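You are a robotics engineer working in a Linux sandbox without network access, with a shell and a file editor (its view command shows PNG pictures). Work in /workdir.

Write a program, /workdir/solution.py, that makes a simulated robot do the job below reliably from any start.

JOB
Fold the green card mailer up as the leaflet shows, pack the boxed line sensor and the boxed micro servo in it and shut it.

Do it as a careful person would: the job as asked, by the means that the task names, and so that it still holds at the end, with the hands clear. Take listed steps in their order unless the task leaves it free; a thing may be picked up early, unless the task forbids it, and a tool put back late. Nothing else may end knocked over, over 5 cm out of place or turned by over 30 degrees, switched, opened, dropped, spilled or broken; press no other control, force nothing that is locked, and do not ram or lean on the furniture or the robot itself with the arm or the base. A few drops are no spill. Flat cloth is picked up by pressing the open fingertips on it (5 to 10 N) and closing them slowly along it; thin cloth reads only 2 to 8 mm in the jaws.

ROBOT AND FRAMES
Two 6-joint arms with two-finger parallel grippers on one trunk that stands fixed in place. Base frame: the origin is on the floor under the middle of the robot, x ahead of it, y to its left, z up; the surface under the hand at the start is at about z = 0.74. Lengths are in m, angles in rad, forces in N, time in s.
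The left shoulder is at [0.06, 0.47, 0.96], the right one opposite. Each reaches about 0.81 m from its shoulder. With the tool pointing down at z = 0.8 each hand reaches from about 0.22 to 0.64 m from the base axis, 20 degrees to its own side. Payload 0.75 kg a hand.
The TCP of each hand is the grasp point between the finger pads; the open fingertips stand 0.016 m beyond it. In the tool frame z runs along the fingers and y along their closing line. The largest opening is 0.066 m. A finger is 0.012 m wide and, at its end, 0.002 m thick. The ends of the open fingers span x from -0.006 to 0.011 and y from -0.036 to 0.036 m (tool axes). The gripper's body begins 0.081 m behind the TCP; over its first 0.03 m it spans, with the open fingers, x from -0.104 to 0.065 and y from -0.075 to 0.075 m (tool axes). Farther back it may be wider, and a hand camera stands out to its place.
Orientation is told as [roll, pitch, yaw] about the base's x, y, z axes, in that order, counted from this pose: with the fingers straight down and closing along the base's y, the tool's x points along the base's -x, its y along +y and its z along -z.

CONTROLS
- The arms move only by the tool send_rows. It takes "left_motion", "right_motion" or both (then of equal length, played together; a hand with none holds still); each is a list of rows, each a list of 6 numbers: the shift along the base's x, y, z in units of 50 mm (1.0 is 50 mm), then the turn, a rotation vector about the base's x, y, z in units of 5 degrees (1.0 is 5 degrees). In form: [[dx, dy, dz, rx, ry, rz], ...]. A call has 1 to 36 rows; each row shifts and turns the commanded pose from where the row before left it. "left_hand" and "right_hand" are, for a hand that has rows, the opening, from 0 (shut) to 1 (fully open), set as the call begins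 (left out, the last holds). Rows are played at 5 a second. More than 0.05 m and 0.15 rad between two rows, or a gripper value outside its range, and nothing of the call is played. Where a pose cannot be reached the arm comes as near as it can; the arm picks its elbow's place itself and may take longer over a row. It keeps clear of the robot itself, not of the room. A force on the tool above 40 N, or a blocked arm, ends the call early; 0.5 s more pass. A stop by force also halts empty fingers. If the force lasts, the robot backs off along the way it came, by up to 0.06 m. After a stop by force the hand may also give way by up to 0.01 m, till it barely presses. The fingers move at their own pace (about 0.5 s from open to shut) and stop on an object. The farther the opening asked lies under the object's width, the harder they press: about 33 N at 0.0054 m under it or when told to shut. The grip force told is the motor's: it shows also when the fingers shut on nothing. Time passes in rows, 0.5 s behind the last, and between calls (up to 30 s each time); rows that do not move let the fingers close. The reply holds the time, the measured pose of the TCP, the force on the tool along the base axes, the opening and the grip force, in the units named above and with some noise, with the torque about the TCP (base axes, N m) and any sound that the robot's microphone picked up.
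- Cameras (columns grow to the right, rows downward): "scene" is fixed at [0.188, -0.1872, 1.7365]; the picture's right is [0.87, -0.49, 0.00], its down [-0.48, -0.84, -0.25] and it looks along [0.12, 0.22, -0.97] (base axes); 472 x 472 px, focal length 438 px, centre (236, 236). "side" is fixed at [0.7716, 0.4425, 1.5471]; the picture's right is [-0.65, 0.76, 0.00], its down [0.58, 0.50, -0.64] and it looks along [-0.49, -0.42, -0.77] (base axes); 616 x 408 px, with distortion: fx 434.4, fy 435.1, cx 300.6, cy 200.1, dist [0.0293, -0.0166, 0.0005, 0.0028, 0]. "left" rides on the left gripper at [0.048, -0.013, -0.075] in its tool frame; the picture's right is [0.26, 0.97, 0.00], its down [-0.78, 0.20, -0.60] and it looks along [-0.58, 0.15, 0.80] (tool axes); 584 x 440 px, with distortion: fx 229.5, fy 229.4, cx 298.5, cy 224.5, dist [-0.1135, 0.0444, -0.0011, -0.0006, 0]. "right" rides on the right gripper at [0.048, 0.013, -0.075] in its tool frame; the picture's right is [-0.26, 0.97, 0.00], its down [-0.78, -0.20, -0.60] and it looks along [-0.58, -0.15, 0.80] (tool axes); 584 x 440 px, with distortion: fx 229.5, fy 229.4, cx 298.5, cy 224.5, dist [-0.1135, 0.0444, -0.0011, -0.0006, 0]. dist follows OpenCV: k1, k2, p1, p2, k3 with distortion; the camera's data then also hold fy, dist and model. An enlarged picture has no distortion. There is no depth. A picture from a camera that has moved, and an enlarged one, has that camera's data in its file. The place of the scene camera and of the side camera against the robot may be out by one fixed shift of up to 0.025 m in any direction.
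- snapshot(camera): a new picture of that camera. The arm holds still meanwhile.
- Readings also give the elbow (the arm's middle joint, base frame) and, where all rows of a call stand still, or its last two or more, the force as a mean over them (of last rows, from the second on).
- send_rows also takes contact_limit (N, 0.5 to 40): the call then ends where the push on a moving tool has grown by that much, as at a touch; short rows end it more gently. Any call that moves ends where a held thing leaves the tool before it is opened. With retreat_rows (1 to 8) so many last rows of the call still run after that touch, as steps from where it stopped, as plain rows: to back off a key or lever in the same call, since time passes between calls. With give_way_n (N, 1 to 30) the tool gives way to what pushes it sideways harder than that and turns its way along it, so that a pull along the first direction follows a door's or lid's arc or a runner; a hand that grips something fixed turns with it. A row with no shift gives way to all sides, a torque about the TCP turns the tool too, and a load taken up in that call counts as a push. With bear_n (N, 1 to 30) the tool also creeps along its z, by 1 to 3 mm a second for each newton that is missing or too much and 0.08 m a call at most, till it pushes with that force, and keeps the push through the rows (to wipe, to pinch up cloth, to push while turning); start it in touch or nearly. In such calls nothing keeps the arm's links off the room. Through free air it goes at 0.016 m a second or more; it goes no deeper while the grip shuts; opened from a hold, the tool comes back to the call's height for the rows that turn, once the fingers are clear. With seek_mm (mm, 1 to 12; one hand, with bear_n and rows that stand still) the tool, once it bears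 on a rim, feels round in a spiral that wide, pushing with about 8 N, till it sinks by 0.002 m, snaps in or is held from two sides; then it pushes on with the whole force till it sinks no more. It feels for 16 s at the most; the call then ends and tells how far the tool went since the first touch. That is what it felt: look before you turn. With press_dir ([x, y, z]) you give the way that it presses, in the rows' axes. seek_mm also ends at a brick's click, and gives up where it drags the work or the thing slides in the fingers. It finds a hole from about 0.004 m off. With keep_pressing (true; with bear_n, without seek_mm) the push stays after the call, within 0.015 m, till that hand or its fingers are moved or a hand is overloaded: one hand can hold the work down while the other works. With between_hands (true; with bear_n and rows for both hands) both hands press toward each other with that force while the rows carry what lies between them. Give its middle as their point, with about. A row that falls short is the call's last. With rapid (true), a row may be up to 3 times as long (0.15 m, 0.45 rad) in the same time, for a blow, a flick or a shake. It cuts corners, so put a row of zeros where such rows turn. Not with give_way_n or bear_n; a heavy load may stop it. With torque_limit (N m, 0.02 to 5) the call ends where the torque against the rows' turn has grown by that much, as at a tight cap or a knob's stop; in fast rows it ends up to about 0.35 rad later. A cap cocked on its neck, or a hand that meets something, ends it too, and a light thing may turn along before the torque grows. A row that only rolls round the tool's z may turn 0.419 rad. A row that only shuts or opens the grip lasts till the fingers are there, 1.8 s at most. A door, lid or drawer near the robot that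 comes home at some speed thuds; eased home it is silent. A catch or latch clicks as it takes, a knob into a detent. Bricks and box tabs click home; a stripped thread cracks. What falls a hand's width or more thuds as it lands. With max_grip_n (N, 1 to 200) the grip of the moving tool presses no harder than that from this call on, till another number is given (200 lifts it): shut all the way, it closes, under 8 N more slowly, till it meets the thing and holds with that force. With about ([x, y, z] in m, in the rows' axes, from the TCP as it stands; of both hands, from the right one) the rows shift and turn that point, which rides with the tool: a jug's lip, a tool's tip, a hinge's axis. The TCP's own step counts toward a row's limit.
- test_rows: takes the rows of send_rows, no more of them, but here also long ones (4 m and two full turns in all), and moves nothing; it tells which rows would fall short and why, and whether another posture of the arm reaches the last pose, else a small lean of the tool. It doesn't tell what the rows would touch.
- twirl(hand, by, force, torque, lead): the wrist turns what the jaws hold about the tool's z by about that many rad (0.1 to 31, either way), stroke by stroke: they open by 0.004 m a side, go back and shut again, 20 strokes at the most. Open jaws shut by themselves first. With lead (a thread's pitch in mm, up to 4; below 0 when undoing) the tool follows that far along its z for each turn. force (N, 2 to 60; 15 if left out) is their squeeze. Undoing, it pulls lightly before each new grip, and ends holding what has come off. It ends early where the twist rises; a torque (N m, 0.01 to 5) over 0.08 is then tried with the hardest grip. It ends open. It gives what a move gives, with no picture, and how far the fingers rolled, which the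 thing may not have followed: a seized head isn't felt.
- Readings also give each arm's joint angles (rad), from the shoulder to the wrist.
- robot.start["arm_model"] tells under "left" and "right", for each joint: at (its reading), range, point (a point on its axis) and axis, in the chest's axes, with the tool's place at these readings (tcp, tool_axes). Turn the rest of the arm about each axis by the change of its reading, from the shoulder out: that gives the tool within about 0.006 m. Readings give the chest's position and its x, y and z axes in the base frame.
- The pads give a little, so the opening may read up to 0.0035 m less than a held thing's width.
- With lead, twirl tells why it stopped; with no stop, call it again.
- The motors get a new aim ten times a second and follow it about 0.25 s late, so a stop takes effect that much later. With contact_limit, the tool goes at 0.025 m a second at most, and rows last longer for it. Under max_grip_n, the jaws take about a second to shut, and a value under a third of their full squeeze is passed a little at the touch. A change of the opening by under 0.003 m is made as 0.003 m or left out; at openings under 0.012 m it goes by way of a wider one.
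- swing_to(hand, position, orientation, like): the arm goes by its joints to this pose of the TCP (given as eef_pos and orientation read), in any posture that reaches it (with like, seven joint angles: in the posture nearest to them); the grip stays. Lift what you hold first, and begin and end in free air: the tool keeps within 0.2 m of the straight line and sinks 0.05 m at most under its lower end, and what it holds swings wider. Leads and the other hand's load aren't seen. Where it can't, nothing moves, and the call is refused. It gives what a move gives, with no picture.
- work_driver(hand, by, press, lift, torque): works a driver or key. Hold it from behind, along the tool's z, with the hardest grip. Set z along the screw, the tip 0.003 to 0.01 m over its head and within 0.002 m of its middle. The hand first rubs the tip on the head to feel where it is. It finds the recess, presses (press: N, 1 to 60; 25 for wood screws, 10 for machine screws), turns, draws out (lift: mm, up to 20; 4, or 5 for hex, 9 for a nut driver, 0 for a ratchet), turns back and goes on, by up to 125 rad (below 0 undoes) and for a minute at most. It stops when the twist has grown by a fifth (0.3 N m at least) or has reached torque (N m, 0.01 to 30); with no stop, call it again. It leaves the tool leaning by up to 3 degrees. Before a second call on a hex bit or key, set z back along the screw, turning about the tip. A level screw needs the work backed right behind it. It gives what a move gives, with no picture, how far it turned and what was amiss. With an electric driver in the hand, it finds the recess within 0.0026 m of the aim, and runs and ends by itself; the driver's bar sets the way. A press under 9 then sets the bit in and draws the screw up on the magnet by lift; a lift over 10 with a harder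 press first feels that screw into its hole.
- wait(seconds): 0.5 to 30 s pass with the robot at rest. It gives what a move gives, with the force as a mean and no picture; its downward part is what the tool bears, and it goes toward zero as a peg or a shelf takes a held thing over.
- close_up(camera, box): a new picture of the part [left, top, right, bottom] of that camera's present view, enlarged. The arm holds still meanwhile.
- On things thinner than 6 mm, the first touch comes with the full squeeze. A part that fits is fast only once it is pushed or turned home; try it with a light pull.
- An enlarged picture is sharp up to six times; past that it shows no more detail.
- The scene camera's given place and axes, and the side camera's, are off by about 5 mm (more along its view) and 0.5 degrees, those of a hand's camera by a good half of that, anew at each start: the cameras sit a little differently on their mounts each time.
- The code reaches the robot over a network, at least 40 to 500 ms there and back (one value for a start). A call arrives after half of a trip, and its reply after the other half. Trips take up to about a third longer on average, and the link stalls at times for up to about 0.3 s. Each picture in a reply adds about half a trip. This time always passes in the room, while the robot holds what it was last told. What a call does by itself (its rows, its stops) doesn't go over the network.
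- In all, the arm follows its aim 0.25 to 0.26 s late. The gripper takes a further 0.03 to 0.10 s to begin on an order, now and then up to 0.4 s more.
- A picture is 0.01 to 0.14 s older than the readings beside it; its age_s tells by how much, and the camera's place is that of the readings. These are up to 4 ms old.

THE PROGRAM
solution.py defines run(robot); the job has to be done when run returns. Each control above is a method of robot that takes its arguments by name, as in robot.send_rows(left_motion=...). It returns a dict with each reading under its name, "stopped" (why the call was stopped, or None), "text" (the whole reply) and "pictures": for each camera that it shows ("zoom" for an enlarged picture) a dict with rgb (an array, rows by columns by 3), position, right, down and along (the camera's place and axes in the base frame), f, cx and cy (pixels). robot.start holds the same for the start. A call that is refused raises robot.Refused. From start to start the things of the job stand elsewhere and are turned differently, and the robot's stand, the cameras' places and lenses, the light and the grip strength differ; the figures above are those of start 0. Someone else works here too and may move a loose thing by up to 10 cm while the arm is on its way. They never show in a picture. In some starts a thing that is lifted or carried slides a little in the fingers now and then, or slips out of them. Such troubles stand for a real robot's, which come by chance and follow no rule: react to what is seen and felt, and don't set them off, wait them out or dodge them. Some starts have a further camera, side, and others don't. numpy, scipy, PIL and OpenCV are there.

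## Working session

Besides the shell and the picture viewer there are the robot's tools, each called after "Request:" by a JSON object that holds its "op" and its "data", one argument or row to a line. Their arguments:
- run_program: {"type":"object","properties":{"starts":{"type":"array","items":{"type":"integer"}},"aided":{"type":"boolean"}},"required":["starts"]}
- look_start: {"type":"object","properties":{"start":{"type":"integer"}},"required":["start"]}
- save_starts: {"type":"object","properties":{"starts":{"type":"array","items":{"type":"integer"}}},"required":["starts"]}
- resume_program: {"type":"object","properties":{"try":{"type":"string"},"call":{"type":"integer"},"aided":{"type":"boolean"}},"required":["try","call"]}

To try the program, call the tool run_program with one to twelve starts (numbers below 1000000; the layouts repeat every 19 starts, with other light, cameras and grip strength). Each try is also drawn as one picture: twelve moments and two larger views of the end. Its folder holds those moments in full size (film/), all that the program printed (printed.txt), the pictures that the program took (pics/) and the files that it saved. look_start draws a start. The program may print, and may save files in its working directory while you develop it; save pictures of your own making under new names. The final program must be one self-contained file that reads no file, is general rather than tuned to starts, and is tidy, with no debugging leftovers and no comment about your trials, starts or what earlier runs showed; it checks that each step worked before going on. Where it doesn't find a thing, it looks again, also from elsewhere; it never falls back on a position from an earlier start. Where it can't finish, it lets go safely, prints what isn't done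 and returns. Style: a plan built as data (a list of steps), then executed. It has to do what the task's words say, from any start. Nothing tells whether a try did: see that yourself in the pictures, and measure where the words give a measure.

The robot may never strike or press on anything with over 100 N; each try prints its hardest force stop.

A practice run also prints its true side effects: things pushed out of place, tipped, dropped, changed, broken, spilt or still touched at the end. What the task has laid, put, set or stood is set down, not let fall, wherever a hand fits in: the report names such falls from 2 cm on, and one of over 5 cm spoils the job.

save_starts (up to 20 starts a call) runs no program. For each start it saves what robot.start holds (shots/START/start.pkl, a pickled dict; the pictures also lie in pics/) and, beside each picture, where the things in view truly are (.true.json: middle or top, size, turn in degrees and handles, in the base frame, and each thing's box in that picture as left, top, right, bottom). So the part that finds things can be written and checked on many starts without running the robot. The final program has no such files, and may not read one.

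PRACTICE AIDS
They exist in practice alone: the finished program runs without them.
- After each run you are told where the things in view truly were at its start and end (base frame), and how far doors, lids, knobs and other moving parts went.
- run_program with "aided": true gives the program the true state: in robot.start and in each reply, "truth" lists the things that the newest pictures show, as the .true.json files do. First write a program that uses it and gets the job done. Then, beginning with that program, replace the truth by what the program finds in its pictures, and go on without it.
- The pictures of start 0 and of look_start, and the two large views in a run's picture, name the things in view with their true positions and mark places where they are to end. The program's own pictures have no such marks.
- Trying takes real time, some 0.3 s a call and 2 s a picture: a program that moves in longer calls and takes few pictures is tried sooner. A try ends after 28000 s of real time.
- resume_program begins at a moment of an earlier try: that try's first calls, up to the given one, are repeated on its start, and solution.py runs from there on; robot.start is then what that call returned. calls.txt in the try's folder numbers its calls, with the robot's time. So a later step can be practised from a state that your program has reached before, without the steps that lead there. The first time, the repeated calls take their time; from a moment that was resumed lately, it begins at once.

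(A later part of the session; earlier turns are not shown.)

```bash
cd /workdir; cat f/h_plan.py; cat f/g_moves.py
```

```text
# ---------------------------------------------------------------------------------------------------- the plan

Step = namedtuple('Step', 'name hand action done stand outcomes tries', defaults=[None, [], 3])

# Where the mailer has to lie for both arms to reach: the least and the greatest x, y and yaw.
NEAR = np.array([(330, -6, -1), (358, 24, 10)])
CRANK = np.array([(340, -15, -2), (368, 30, 10)])
NEARER = np.array([(320, -15, -1), (362, 30, 12)])
AHEAD = np.array([(380, -20, -5), (406, 20, 5)])
TRAY = np.array([(374, -24, -5), (406, 24, 5)])
LID = np.array([(364, -18, -5), (399, 18, 5)])


def bent(crease, least):
    return lambda job: job.fold[crease] >= least


def either(*conditions):
    return lambda job: any(condition(job) for condition in conditions)


def every(*conditions):
    return lambda job: all(condition(job) for condition in conditions)


def locked(side):
    return lambda job: side_rolled(job.fold, side)


def raised(side):
    return every(bent(f'{side} outer', 14), lambda job: job.fold[f'{side} top'] + job.fold[f'{side} inner'] > 12)


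def packed(part):
    return lambda job: part in job.packed


def out_of_the_way(part):
    return either(packed(part), lambda job: abs(job.parts.get(part, 0 * Z)[1]) > 315, every(*map(raised, HANDS)))


def lid_within(degrees):
    return lambda job: job.lid_gap() <= degrees


def flap_in(job):
    return tucked_in(job.fold)


def tried(name, times):
    return lambda job: job.tries[name] >= times


def side_wall_steps(side):
    """A wall whose tabs did not click when it was pressed is squeezed anew."""
    roll, press = f'roll the {side} side wall over', f"click the {side} wall's tabs home"

    def folded(outer, top, inner):
        return {f'{side} outer': outer, f'{side} top': top, f'{side} inner': inner, 'back': 88}

    def clicked(job):
        return job.clicked(side)

    def freshly_rolled(job):
        return side_rolled(job.fold, side) and job.tries[roll] > job.tries[press]

    return [Step(roll, side, roll_side, either(clicked, freshly_rolled), TRAY,
                 [folded(90, 78, 101), folded(52, 48, 62), folded(48, 42, 10)], 5),
            Step(press, side, seat_tabs, clicked, TRAY, [folded(90, 78, 101), folded(52, 48, 62)], 5)]


def packing_steps(part):
    side, move = 'left' if part.berth > 0 else 'right', f'move the {part.name} clear of the flaps'
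    stowed = every(packed(part), lambda job: job.stowed(part))
    return [Step(f'pack the {part.name}', side, partial(pack, part), packed(part), TRAY, tries=5),
            Step(move, side, partial(restow, part), either(stowed, tried(move, 3), bent('left wing', 45)), TRAY)]


EARS = [(side, end) for side in HANDS for end in ('back', 'front')]
EARS_BEGUN = either(*[bent(f'{side} {end} ear', 45) for side, end in EARS], *map(locked, HANDS))
LID_OUTCOMES = [{'lid': 90, 'tuck': 88}, {'lid': 54, 'tuck': 50}, {'lid': 80, 'tuck': 30}]
PLAN = [
    *[Step(f'set the {part.name} aside', 'left', partial(set_aside, part), out_of_the_way(part), tries=4)
      for part in (SENSOR, SERVO)],
    Step('raise a wing', 'left', raise_wing, either(bent('left wing', 37), bent('back', 35)), NEAR,
         [{'left wing': 45}], 6),
    Step('crease the front and back walls', 'left', crease_walls, bent('back', 35), CRANK,
         [{'front': 25, 'back': 54, 'left wing': 5}]),
    Step('stand the back wall up', 'left', set_back_wall,
         either(every(bent('back', 76), tried('stand the back wall up', 1)), bent('front', 60)), NEARER,
         [{'back': 92, 'left back ear': -30, 'right back ear': -30}]),
    Step('stand the front wall up', 'left', set_front_wall, either(bent('front', 86), EARS_BEGUN), AHEAD,
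         [{'front': 90, 'left front ear': -14, 'right front ear': -14}], 5),
    *[Step(f'turn the {side} {end} ear in', side, partial(set_ear, end),
           either(bent(f'{side} {end} ear', 79), raised(side)), TRAY, [{f'{side} {end} ear': 90}], 4)
      for side, end in EARS],
    Step('straighten the front wall', None, straighten_front_wall,
         either(lambda job: 84 <= job.fold['front'] <= 89.5, *map(locked, HANDS),
                tried('straighten the front wall', 3)), None, [{'front': 87}]),
    *[Step(f'raise the {side} side wall', side, raise_side, raised(side), TRAY,
           [{f'{side} outer': outer, f'{side} top': top, f'{side} inner': 2} for outer, top in ((47, 21), (21, 46))], 4)
      for side in HANDS],
    *side_wall_steps('left'),
    *side_wall_steps('right'),
    *packing_steps(SERVO),
    *packing_steps(SENSOR),
    Step('open a half-shut lid again', None, reopen_lid, either(lambda job: job.lid_gap() > 74, flap_in), None,
         [{'lid': 4, 'tuck': 40}], 6),
    *[Step(f'turn the {side} wing in', side, set_wing, either(bent(f'{side} wing', 82), flap_in), TRAY,
           [{f'{side} wing': 89}]) for side in HANDS],
    Step('crease the tuck flap', None, crease_tuck,
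         either(bent('tuck', 39), every(bent('tuck', 30), tried('crease the tuck flap', 4))), LID, [{'tuck': 45}], 5),
    Step('shut the lid', None, shut_lid, flap_in, LID, LID_OUTCOMES, 5),
    Step('press the lid home', None, press_lid,
         either(lid_within(7), every(lid_within(10), tried('press the lid home', 2))), None, LID_OUTCOMES),
]


def square_up(job, stand, strictly):
    """Bring the mailer to where both arms can do the next step. Tells whether it had to be moved."""
    in_place = (abs(job.pose - stand.mean(0)) <= np.ptp(stand, axis=0) * (0.36 if strictly else 0.5)).all()
    if in_place or job.lid_gap() < 70:
        return False
    job.tries['square the mailer up'] += 1
    if job.tries['square the mailer up'] > 20:
        raise GiveUp('the mailer does not stay where it is put')
    (carry_tray if job.fold['front'] > 70 else drag_blank)(job, stand.mean(0))
    return True


def execute(job, plan):
    """Carry out the first step that is not done, look at the result, and so on."""
    while step := next((step for step in plan if not step.done(job)), None):
        outcomes, clicks = [], job.rig.clicks
        try:
            attempt = job.tries[step.name]
            if step.stand is None or not square_up(job, step.stand, strictly=attempt > 0):
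                if attempt >= step.tries:
                    raise GiveUp(f'could not {step.name}')
                job.tries[step.name] += 1
                outcomes = step.outcomes
                step.action(Site(job, step.hand, attempt))
        except Setback as reason:
            print(f'Setback while trying to {step.name}: {reason}')
            let_go(job)
        job.clicks[step.hand] += job.rig.clicks - clicks
        job.survey(*outcomes)
        job.check_contents()


def run(robot):
    job = Job(robot)
    try:
        job.calibrate()
        for part in (SENSOR, SERVO):
            job.locate(part)
        job.survey()
        execute(job, PLAN)
        print('The mailer is folded, packed and shut.')
    except (GiveUp, Setback, robot.Refused) as reason:
        print(f'Stopping: {reason}.')
        print('Not done:', '; '.join(step.name for step in PLAN if not step.done(job)))
        try:
            let_go(job)
            job.to_lookout()
        except (GiveUp, Setback, robot.Refused):
            print('The hands could not be drawn back fully.')
# ---------------------------------------------------------------------------------------------------- manoeuvres

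FRONT_HINGE, BACK_HINGE = np.array([-54, 0, HALF_CARD]), np.array([54.1, 0, HALF_CARD])
SIDE_HINGE, WALL_HEIGHT, LID_LENGTH = np.array([0, 93.3, HALF_CARD]), 59, 104.4
ON_FLAP = leaning(0, -33, 180)
ON_FLOOR = leaning(-14, -17, 270)
INTO_TRAY = leaning(-14, 0, 270)


def pad(point, axes, finger, gap, push=(0, 0, 0)):
    """The waypoint that puts the tip of one finger (+1 or -1 along the tool's y) at the point."""
    return Waypoint(np.array(point, float) - finger * gap / 2 * axes[:, 1], axes, push)


def on_arc(hinge, flat, angle, radius, behind=0.0, raised=Z):
    """A point just behind a panel that has turned from the direction flat towards raised, and its direction."""
    c, s = cos_sin(angle)
    return hinge + radius * (c * flat + s * raised) + behind * (s * flat - c * raised), c * flat + s * raised


def sweep(waypoint_at, start, end, count=4):
    return [waypoint_at(*values) for values in np.linspace(start, end, count + 1)[1:]]


def pin(u, v, axes, force):
    """Set the fingertips on flat card, then press."""
    return [((u, v, 5), axes), ((u, v, 5), axes, (0, 0, -force))]


def raise_wing(site):
    """Roll a wing up by friction on one finger pad, to get a handle on the blank."""
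    hinge, length, force = np.array([177, 81.85, HALF_CARD]), 50.45, (10, 12, 8)[site.attempt % 3]
    axes, on_lid, start = leaning(0, 14, 90), leaning(-25, -22, 90), max(site.bend('wing'), 0)
    edge, outward = on_arc(hinge, V, start, length, 1.5 if start < 8 else 5)

    def beside(out, up, push=(0, 0, 0)):
        return pad(edge + out * V + up * Z, axes, 1, FULL_GAP, push)

    def rolled(angle, squeeze, dip=0):
        point, direction = on_arc(hinge, V, angle, length - 0.6 * dip, 1.2 if start < 8 else 4)
        return pad(point, leaning(-dip, 14, 90), 1, FULL_GAP, -squeeze * direction)

    site.approach([beside(3, 87)], [((174, -45, 80), on_lid)], FULL_GAP, 0)
    site.move(100, [beside(3, 15)], [((174, -45, 18), on_lid)], trim=True, rest=1)
    site.move(100, [beside(3, 7)], [((174, -45, 10), on_lid)], trim=True, rest=1)
    site.move(30, [beside(3, 0, -4 * Z * (start < 8))], pin(174, -45, on_lid, 24), rest=1)
    braced = ((174, -45, 5), on_lid, (0, force / 2, -24))
    site.move(20, [beside(0, 0, -force * outward - 2 * Z)], [braced], rest=1)
    lift = [rolled(angle, force) for angle in range(10, 51, 10) if angle > start]
    site.move(40, lift + [rolled(62, 7, 3), rolled(75, 4, 6), rolled(90, 2, 8), rolled(104, 0.5, 10)],
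              [braced] * len(lift) + pin(174, -45, on_lid, 20)[1:], rest=1)
    site.move(100, [pad((174, 100, 58), axes, 1, FULL_GAP), pad((160, 130, 66), axes, 1, FULL_GAP),
                    ((130, 180, 110), axes)],
              [((174, -45, 8), on_lid), ((174, -45, 50), on_lid), ((150, -90, 90), on_lid)])


def on_wing(front, back, wing, slew=0, depth=28):
    """The hand on the wing, with the blank turned up about the front crease and the lid about the back crease."""
    point, axes = on_panel('left wing', {'back': back, 'left wing': wing}, (180, 81.85 + depth, 0),
                           turn(Z, -slew) @ frame(-V, Z))
    tilt = turn(V, -front)
    return Waypoint(FRONT_HINGE + tilt @ (point - FRONT_HINGE), tilt @ axes)


def cranking(hinge, front, back, wing, slew, pull, drive):
    tip, axes, _ = on_wing(front, back, wing, slew)
    outward = unit((tip - hinge) * (1, 0, 1))
    return Waypoint(tip, axes, pull * outward + drive * np.cross(outward, V))


def crease_walls(site):
    """With the wing as a handle, crank the blank about the front crease and then about the back crease."""
    wing, on_front, on_base = min(44, site.bend('wing')), leaning(0, -40, 180), leaning(-28, -14, 180)
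    front, back = partial(cranking, FRONT_HINGE), partial(cranking, BACK_HINGE, 0)
    far = on_wing(0, 0, wing, 0, 90)
    site.approach([far._replace(tip=far.tip + 20 * Z)], [((-76, -60, 110), on_front), ((-76, 0, 45), on_front)], 27, 0)
    site.move(150, [on_wing(0, 0, wing, 0, 66)], [((-76, 0, 14), on_front)], trim=True, rest=1)
    site.move(60, [on_wing(0, 0, wing)], pin(-76, 0, on_front, 17), rest=1)
    site.move(100, [on_wing(0, 0, wing)], gap=0, rest=3)
    if not 0.5 < site.arm.gap < 5:
        raise Setback('the wing is not between the fingers')
    site.move(100, sweep(front, (0, 0, wing, 0, 0, 0), (25, 12, 25, 0, 2, 1)))
    site.move(150, sweep(front, (25, 12, 25, 0, 2, 1), (70, 10, 15, 0, 3, 1)), rest=2)
    site.move(150, sweep(front, (70, 10, 15, 0, 3, 1), (30, 8, 25, 0, 0, 0)))
    site.move(100, [on_wing(30, 8, 25)] * 2 + sweep(on_wing, (30, 8, 25), (0, 8, 30), 3),
              [((-76, 0, 8), on_front), ((-76, -15, 50), on_front), ((-50, -30, 60), leaning(-8, -8, 180)),
               ((-18, -40, 50), on_base), ((-18, -40, 14), on_base)], rest=1)
    site.move(50, hold=pin(-18, -40, on_base, 24), rest=1)
    site.move(100, sweep(back, (8, 30, 0, 0, 0), (28, 25, 4, 3, 1.5), 2)
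              + sweep(back, (28, 25, 4, 3, 1.5), (55, 18, 10, 3, 1), 3))
    site.move(100, sweep(back, (55, 18, 10, 3, 1), (110, 10, 24, 2, 1.2), 5), rest=1)
    site.move(100, sweep(back, (110, 10, 24, 2, 1.2), (110, -20, 24, 2, 1.2), 3), rest=1)  # straightens the wing again
    site.rig.wait(3)
    site.move(120, sweep(back, (110, -20, 24, 2, 1.2), (95, 3, 20, 1, 0.5), 2)
              + sweep(back, (95, 3, 20, 1, 0.5), (60, 3, 15, 0, 0)))
    site.move(100, [on_wing(0, 60, 3, 15)], gap=33, rest=2)
    site.move(150, [on_wing(0, 60, 3, 15, 80), on_wing(0, 60, 3, 15, 120)],
              [((-18, -40, 10), on_base), ((-25, -70, 70), on_base)])


def behind_lid(angle, radius, v, rise, lean, twist):
    """Shut fingers that reach in from the side and lie against the outside of the back wall or the lid."""
    up = on_arc(0, U, angle - twist, 0)[1]
    out = np.cross(V, up)
    (c, s), (c2, s2) = cos_sin(rise), cos_sin(lean)
    point = on_arc(BACK_HINGE + v * V, U, angle, radius, 3)[0]
    return Waypoint(point, frame(-(c2 * (c * V + s * up) + s2 * out), -out))


def set_back_wall(site):
    """Push the back wall far past upright and hold it there, so that it springs back to upright."""
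    start = np.clip(site.bend('back') - 5, 40, 74)
    pressing = behind_lid(140, 52, 45, 50, 15, 50).axes

    def on_wall(angle, radius, force=0):
        return Waypoint(on_arc(BACK_HINGE + 45 * V, U, angle, radius, 3.5)[0], pressing, -force * (0.3 * U + Z))

    site.approach([behind_lid(start, 125, 215, 26, 7, 0)], [((0, -190, 60), ON_FLAP)], 0, FULL_GAP)
    site.move(150, [behind_lid(start - 2, 115, 165, 26, 7, 0)], [((0, -182, 14), ON_FLAP)], trim=True, rest=1)
    site.move(100, [behind_lid(start - 1, 112, 120, 26, 7, 0), behind_lid(start, 112, 68, 26, 7, 0)],
              pin(0, -182, ON_FLAP, 16), rest=1)
    site.move(100, sweep(behind_lid, (start, 112, 68, 26, 7, 0), (105, 110, 50, 35, 20, 15), 5)
              + sweep(behind_lid, (105, 110, 50, 35, 20, 15), (128, 105, 45, 45, 15, 35), 3), rest=1)
    site.move(80, [on_wall(131, 80), on_wall(135, 52, 2)], rest=1)
    site.move(40, [on_wall(142, 52, 6), on_wall(152, 52, 14)], rest=2)
    site.rig.wait(12)
    site.move(100, [on_wall(138, 52, 2), on_wall(128, 75), behind_lid(112, 105, 50, 38, 20, 20)]
              + sweep(behind_lid, (112, 105, 50, 38, 20, 20), (76, 105, 55, 25, 12, 0), 3))
    site.move(150, [behind_lid(76, 105, 170, 25, 12, 0), behind_lid(76, 115, 215, 25, 12, 0)],
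              [((0, -182, 8), ON_FLAP), ((0, -190, 60), ON_FLAP)])


def set_front_wall(site):
    """The same for the front wall, with the pad of one finger."""
    gap, v, upright, start, on_flap = 50, -55, leaning(0, 12, 180), site.bend('front'), leaning(0, -40, 180)
< truncated lines 303-471 >
...(job, part):
    """Find a part, look at it again from close by, and grip it. Returns the hand and the part's pose."""
    rig, pose = job.rig, job.locate(part)
    hand = 'left' if pose[1] > 0 else 'right'
    for _ in range(3):
        axes = grasp_axes(hand, pose)
        rig.move({hand: [(np.r_[pose[:2], 75] + 62 * axes[:, 0], axes)]}, 220, {hand: FULL_GAP}, rest=1, by_joints=True)
        guess, pose = pose, find_part(rig.look(hand), part, pose, 110, part in job.tumbled)
        if pose is None:
            raise Setback(f'the {part.name} is no longer there')
        if np.linalg.norm((pose - guess)[:2]) < 15:
            break
    job.parts[part], axes = pose, grasp_axes(hand, pose)
    grip(job, hand, part, np.r_[pose[:2], 0], axes)
    return hand, pose


def grip(job, hand, part, point, axes):
    rig, widths = job.rig, np.array(part.size[1:] if part in job.tumbled else part.size[1])
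    rig.move({hand: [(point + 60 * Z, axes), (point + 30 * Z, axes)]}, 120, trim=True, rest=1)
    rig.move({hand: [(point + 6 * Z, axes)]}, 50, rest=1)
    rig.move({hand: [(point + 6 * Z, axes)]}, 50, {hand: 0}, rest=5, max_grip_n=25)
    if np.abs(rig.arms[hand].gap - widths + 1).min() > 3.5:
        raise Setback(f'the {part.name} is not between the fingers')
    job.load = Load(part, hand, rig.arms[hand].gap, point, axes)


def put_down(job, point, axes):
    rig, hand, gap = job.rig, job.load.hand, job.load.gap
    rig.move({hand: [(point + 8 * Z, axes, -Z)]}, 60, rest=2, carrying=True)
    job.load = None
    rig.move({hand: [(point + 9 * Z, axes)]}, 60, {hand: gap + 11}, rest=2, max_grip_n=FULL_GRIP)
    rig.move({hand: [(point + 45 * Z, axes)]}, 120)


def put_back(job):
    """After a setback on the way: return a part that is still held to where it was taken from."""
    part, hand, gap, origin, axes = job.load
    job.tumbled.add(part)
    job.rig.wait(1)
    if job.rig.arms[hand].gap > gap - 4:
        tip, held = job.rig.arms[hand].pose()
        way = [(np.r_[tip[:2], 100], held), (origin + 100 * Z, axes), (origin + 30 * Z, axes)]
        job.rig.move({hand: way}, 80, carrying=True)
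        put_down(job, origin - 2 * Z, axes)
    job.load = None


def let_go(job):
    """Get both hands empty and clear, whatever they were doing."""
    for _ in range(3):
        with suppress(Setback):
            if job.load:
                put_back(job)
            return job.withdraw()
    raise GiveUp('the hands cannot be drawn back')


def set_aside(part, site):
    """Carry a part, just above the bench, out of the way of the flaps and the hands."""
    hand, pose = pick_up(site.job, part)
    axes, place = site.rig.arms[hand].pose()[1], np.array([np.clip(pose[0], 370, 400), 375 * SIGN[hand], 0])
    site.rig.move({hand: [(np.r_[pose[:2], 15], axes), (place + 15 * Z, axes)]}, 100, carrying=True)
    put_down(site.job, place - 3 * Z, axes)
    site.job.locate(part)


def pack(part, site):
    """Lay a part in its half of the tray, lengthwise from front to back."""
    job, rig = site.job, site.rig
    hand, pose = pick_up(job, part)
    site, v, axes = Site(job, hand, 0), part.berth * SIGN[hand], INTO_TRAY
    gripped = rig.arms[hand].pose()[1]
    rig.move({hand: [(np.r_[pose[:2], 95], gripped)]}, 120, carrying=True)
    site.move(150, [((-15, 160, 100), axes), ((-10, v, 100), axes), ((-2, v, 80), axes)],
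              trim=True, rest=1, carrying=True)
    site.move(60, [((-1, v, 40), axes)], carrying=True)
    lay_in_berth(part, site)


def lay_in_berth(part, site):
    v = part.berth * SIGN[site.hand]
    berth = site.place(((-1, v, 0), INTO_TRAY), site.hand)
    put_down(site.job, berth.tip, berth.axes)
    site.move(150, [((-12, v, 100), INTO_TRAY), ((-30, 160, 140), INTO_TRAY)])


def restow(part, site):
    """Move a part that has come to lie askew or in the way to its place in the tray."""
    u, v, yaw = site.job.packed[part] * (1, SIGN[site.hand], SIGN[site.hand])
    axes = leaning(-14, 0, 270 + (yaw + 70) % 180 - 70)
    site.approach([((-30, 160, 140), INTO_TRAY), ((u - 18, v, 100), axes)], gap=part.size[1] + 14)
    spot = site.place(((u, v, 2), axes), site.hand)
    grip(site.job, site.hand, part, spot.tip, spot.axes)
    site.move(50, [((u, v, 30), axes), ((-1, part.berth * SIGN[site.hand], 30), INTO_TRAY)], carrying=True)
    lay_in_berth(part, site)


def set_wing(site):
    """Push a wing of the upright lid round with one finger, then squeeze it against the lid between both."""
    job, gap, on_floor = site.job, 60, leaning(-14, -14, 270)
    lane = SIGN[site.hand] * job.lane() + 4
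    drive = 3 if site.bend('wing') < 45 else 1

    def side_on(slew):
        return turn(Z, slew) @ leaning(0, 54, 0)

    def on_wing_at(angle, slew, force=0.0, u=58, radius=39):
        point, direction = on_arc(np.array([u, 81.85, 112]), V, angle, radius, 1.5, -U)
        return pad(point, side_on(slew), -1, gap, force * np.cross(Z, direction))

    site.approach([((60, 230, 150), side_on(0)), ((110, 210, 125), side_on(0))],
                  [((-40, -190, 150), leaning(-10, -10, 240)), ((-24, lane, 100), on_floor)], gap, 0)
    site.move(120, [pad((100, 165, 112), side_on(0), -1, gap)], [((-2, lane, 28), on_floor)], trim=True, rest=1)
    site.move(50, [on_wing_at(-25, -8, 0, 68)], pin(-2, lane, on_floor, 20))
    site.move(40, [on_wing_at(0, -6, 0.5), on_wing_at(22, 0, drive, 52, 42), on_wing_at(42, 0, drive, 52, 42)], rest=1)
    site.move(60, [on_wing_at(62, 0, 1.5, 52, 41), on_wing_at(80, 0, 1, 54), on_wing_at(100, -4, 1),
                   on_wing_at(132, -10, 1, 60, 40)], rest=1)
    corner = np.array([55, 49, 112])
    site.move(50, [(corner + (4, 2, 0), side_on(-10))], gap=40, rest=1)
    site.move(50, [(corner, side_on(-10))], gap=23, rest=2)
    site.rig.wait(10)
    site.move(80, [(corner, side_on(-10))], gap=50, rest=1)
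    site.move(80, [(corner + (-10, 75, 10), side_on(-10))])
    site.move(150, [((20, 160, 130), side_on(-10)), ((-10, 200, 140), side_on(-10))],
              [((-2, lane, 8), on_floor), ((-26, lane, 95), on_floor), ((-60, -60, 120), on_floor)])


LID_HINGE = on_arc(BACK_HINGE, U, 85, WALL_HEIGHT)[0]
LEDGE, ON_LEDGE = np.array([0, -89.5, 67]), leaning(0, -78, 180)
TO_LEDGE = [((-30, -230, 160), leaning(0, -30, 150)), ((0, -110, 115), ON_LEDGE)]
OFF_LEDGE = [(LEDGE, ON_LEDGE), (LEDGE + 16 * Z, ON_LEDGE), ((0, -130, 115), ON_LEDGE)]


def over_lid(tip_forward):
    return turn(V, -tip_forward) @ leaning(0, np.interp(tip_forward, (0, 30), (31, 8)), 0)


def hold_ledge(site, work):
    """Pin the tray with the edge of the shut fingers on its far side wall, clear of the lid's way."""
    site.move(100, work, [(LEDGE + 26 * Z, ON_LEDGE), (LEDGE + 16 * Z, ON_LEDGE)], trim=True, rest=1)
    site.move(40, hold=[(LEDGE + 8 * Z, ON_LEDGE)], trim=True, rest=1)
    site.move(25, hold=[(LEDGE, ON_LEDGE), (LEDGE, ON_LEDGE, (0, 0.5, -8))], rest=2)
    if np.abs(site.holding_at() - LEDGE)[1:].max() > 5:
        raise Setback('the fingers miss the top of the side wall')


def reopen_lid(site):
    """Hook one finger under the edge of the tuck flap and push the lid back past upright."""
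    axes = over_lid(50)
    u, _, z = on_panel('tuck', site.job.fold, (271, 0, 0))[0] + axes @ (0, -10, 16) - LID_HINGE
    start, radius = np.degrees(np.arctan2(z, -u)), np.hypot(u, z)

    def hooking(angle, radius, drawn_back=0):
        axes = over_lid(np.interp(angle, (start, 110), (50, 35)))
        return pad(on_arc(LID_HINGE, -U, angle, radius)[0] - drawn_back * axes[:, 2], axes, -1, FULL_GAP)

    site.approach([((-50, 170, 240), over_lid(30)), hooking(start + 8, radius + 10, 70)], TO_LEDGE, FULL_GAP, 0)
    hold_ledge(site, [hooking(start, radius, 35)])
    site.move(60, [hooking(start, radius)])
    site.move(60, sweep(hooking, (start, radius), (114, 134), 6), rest=10)
    site.move(100, [hooking(95, 134), hooking(66, 140), hooking(66, 140, 50)])
    site.move(150, [((-30, 150, 240), over_lid(25))], OFF_LEDGE)


def crease_tuck(site):
    """Take the tuck flap in the fork of the fingers and turn it forwards."""
    fold = site.job.fold
    slant = np.clip(90 - site.job.lid_gap() + fold['tuck'], 0, 45)
    crease = on_panel('tuck', {**fold, 'lid': 87 - fold['back']}, (217.4, 0, 0))[0]

    def fork(angle, radius=12):
        return Waypoint(on_arc(crease, Z, max(angle - 8, 0), radius, 0, -U)[0], over_lid(angle))

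    def in_line(beyond, aside=0):
        return Waypoint(on_panel('tuck', fold, (271 + beyond, aside, 0))[0], over_lid(slant))

    site.approach([((-20, 170, 250), over_lid(15)), in_line(40, 10)], TO_LEDGE, 60, 0)
    hold_ledge(site, [in_line(14)])
    site.move(80, [fork(slant)])
    site.move(50, [fork(slant), fork(slant + 12), fork(40 + slant / 2)], gap=7, rest=1)
    site.move(60, [fork(70), fork(95)], rest=10)
    site.move(100, [fork(72), fork(52)])
    site.move(100, [fork(52, 70)], gap=24, rest=1)
    site.move(150, [fork(52, 85), ((-20, 150, 240), over_lid(20))], OFF_LEDGE)


def shut_lid(site):
    """Grip the corner of lid and tuck flap, swing it down so that the flap goes in behind the front wall, and press."""
    gap, wide, bent, opening = 40, 62, 116, min(site.job.lid_gap(), 90)

    def tilt(ajar):
        return np.interp(ajar, (14, 20, 30, 40, 55, 70), (38, 36, 29, 20, 6, 0))

    def on_tuck(angle, radius, force=0.0, lid_give=0):
        axes = over_lid(tilt(opening) + np.interp(angle, (20, 65), (10, 0)))
        fold = {'back': 91 if lid_give else site.bend('back'), 'lid': site.bend('lid') + lid_give, 'tuck': angle}
        point, panel = on_panel('tuck', fold, (217.4 + radius, 0, -HALF_CARD))
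        return pad(point - 2 * np.cross(V, axes[:, 1]), axes, -1, wide, force * panel[:, 2])

    def on_corner(ajar, push):
        axes, (corner, along_lid) = over_lid(tilt(ajar)), on_arc(LID_HINGE, -U, ajar, LID_LENGTH)
        along_tuck, across = on_arc(0, -U, ajar - bent, 0)[1], axes[:, 1]
        out_of_lid, out_of_tuck = np.cross(V, along_lid), np.cross(V, along_tuck)
        reach = gap * across - HALF_CARD * (out_of_lid - out_of_tuck)
        down_lid = np.linalg.solve(np.column_stack([-along_lid, -along_tuck])[[0, 2]], reach[[0, 2]])[0]
        return pad(corner - down_lid * along_lid + HALF_CARD * out_of_lid - 2 * np.cross(V, across), axes, 1, gap, push)

    def on_lid(ajar, radius, tip_forward, force):
        point, along_lid = on_arc(LID_HINGE, -U, ajar, radius, -3.5)
        return pad(point, over_lid(tip_forward), 1, gap, -force * np.cross(V, along_lid))

    def expect(waypoint, leeway, trouble):
        if site.arm.pose()[0][2] > waypoint.tip[2] + leeway:
            site.move(80, [(waypoint.tip + 30 * Z, waypoint.axes), overhead], gap=wide)
            site.move(100, hold=OFF_LEDGE)
            raise Setback(trouble)

    overhead = ((45, 10, 255), over_lid(10))
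    site.approach([((-20, 170, 250), over_lid(15)), overhead], TO_LEDGE, wide, 0)
    hold_ledge(site, [on_tuck(10, 50)])
    site.move(50, [on_tuck(38, 43), on_tuck(68, 42, 1.5, 6), on_tuck(88, 41, 2, 7), on_tuck(104, 40, 2, 6)], rest=1)
    corner = on_corner(opening - 5, -2 * Z)
    site.move(50, [corner], gap=gap, rest=1)
    expect(corner, 12, 'the tuck flap does not bend far enough')
    swing = [on_corner(ajar, (np.interp(ajar, (30, 70), (0.5, -1)), 0, -3))
             for ajar in (70, 55, 40, 30, 20, 14) if ajar < max(opening - 8, 15)]
    site.move(50, swing, rest=2)
    expect(swing[-1], 9, 'the lid catches on the way down')
    site.move(50, [on_lid(12, 80, 10, 2)], rest=1)
    site.move(50, [on_lid(6, 84, 3, 2.5), on_lid(0, 86, 0, 6)], rest=1)
    site.rig.wait(12)
    site.move(80, [((-50, 0, 70), over_lid(0)), ((-50, 40, 130), over_lid(0))], rest=2)
    site.move(100, hold=OFF_LEDGE)


def press_lid(site):
    """Press home a lid that stands a little ajar."""
    axes, (point, _) = over_lid(0), on_arc(LID_HINGE, -U, site.job.lid_gap(), 86, -3.5)
    site.approach([((-30, 150, 170), axes), (point + (0, 20, 50), axes)], gap=0)
    site.move(100, [(point + 15 * Z, axes)], trim=True, rest=1)
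    site.move(25, [(point, axes), (on_arc(LID_HINGE, -U, 0, 86, -3.5)[0], axes, -6 * Z)], rest=1)
    site.rig.wait(12)
    if site.arm.pose()[0][2] > WALL_HEIGHT + 11:
        raise Setback('something keeps the lid from going home')
    site.move(80, [((-30, 0, 75), axes), ((-40, 50, 130), axes)])


def drag_blank(job, goal):
    """Slide the blank with the fingertips of both hands pressed on panels that lie flat."""
    spots = [(0, 182)]
    if max(job.fold['back'], job.fold['left wing']) < 15:
        spots += [(40, 135), (85, 110), (165, 70)]
    stages = np.linspace(job.pose, goal, 5)

    def track(hand, spot):
        return np.array([turn(Z, pose[2]) @ (spot[0], SIGN[hand] * spot[1], 5) + (*pose[:2], 0) for pose in stages])

    def comfort(pair):
        left, right = (track(hand, spot) for hand, spot in zip(HANDS, pair))
        x = np.r_[left[:, 0], right[:, 0]]
        return min(x.min() - 270, 540 - x.max(), (left - right)[:, 1].min() - 190, 50) + 0.1 * (pair[0][1] + pair[1][1])

    pair = max(((a, b) for a in spots for b in spots), key=comfort)
    paths = {}
    for hand, spot in zip(HANDS, pair):
        points, axes = track(hand, spot), mirrored((Z, leaning(-6, 25, 0)), hand).axes
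        push = 3 * unit(points[-1] - points[0] + 1e-6) - 7 * Z
        paths[hand] = [Waypoint(point, turn(Z, pose[2] - stages[2][2]) @ axes, push)
                       for point, pose in zip(points, stages)]

    def at(stage, height, push=0 * Z):
        return {hand: [(path[stage].tip + height * Z, path[stage].axes, push)] for hand, path in paths.items()}

    job.rig.move(at(0, 75), 200, dict.fromkeys(HANDS, 0), by_joints=True)
    job.glance()
    job.rig.move(at(0, 9), 100, trim=True, rest=1)
    job.rig.move(at(0, 0), 50)
    job.rig.move(at(0, 0, -7 * Z), 50)
    job.rig.move({hand: path[1:] for hand, path in paths.items()}, 50, rest=2)
    job.pose = np.array(goal, float)
    job.rig.move(at(-1, 3), 50)
    job.rig.move(at(-1, 75), 120)


def carry_tray(job, goal):
    """Slide the tray by its front wall."""
    overhang = np.clip(20 - on_panel('tuck', job.fold, (271, 0, 0))[0][0], 0, 30)
    site, axes = Site(job, None, 0), leaning(-3.5 - overhang / 3, 14, 0)
    point = on_arc(FRONT_HINGE + 22 * V, -U, job.fold['front'], 25)[0]
    above = [((-60 - overhang, 150, 170), axes), (point + (-8 - overhang / 2, 18, 75), axes)]
    site.approach(above, gap=30)
    site.move(100, [(point + (-4, 10, 45), axes)], trim=True, rest=1)
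    site.move(80, [(point, axes)])
    site.move(80, [(point, axes)], gap=0, rest=3)
    stages = np.linspace(job.pose, goal, 4)[1:]
    for job.pose in stages:
        site.move(80, [(point + Z, axes)])
    site.move(80, [(point, axes)], gap=30, rest=2)
    site.move(120, above[::-1])


def straighten_front_wall(site):
    """Folding the ears makes the front wall lean in or out. Gripped, it takes the slant of the fingers."""
    carry_tray(site.job, TRAY.mean(0))
```

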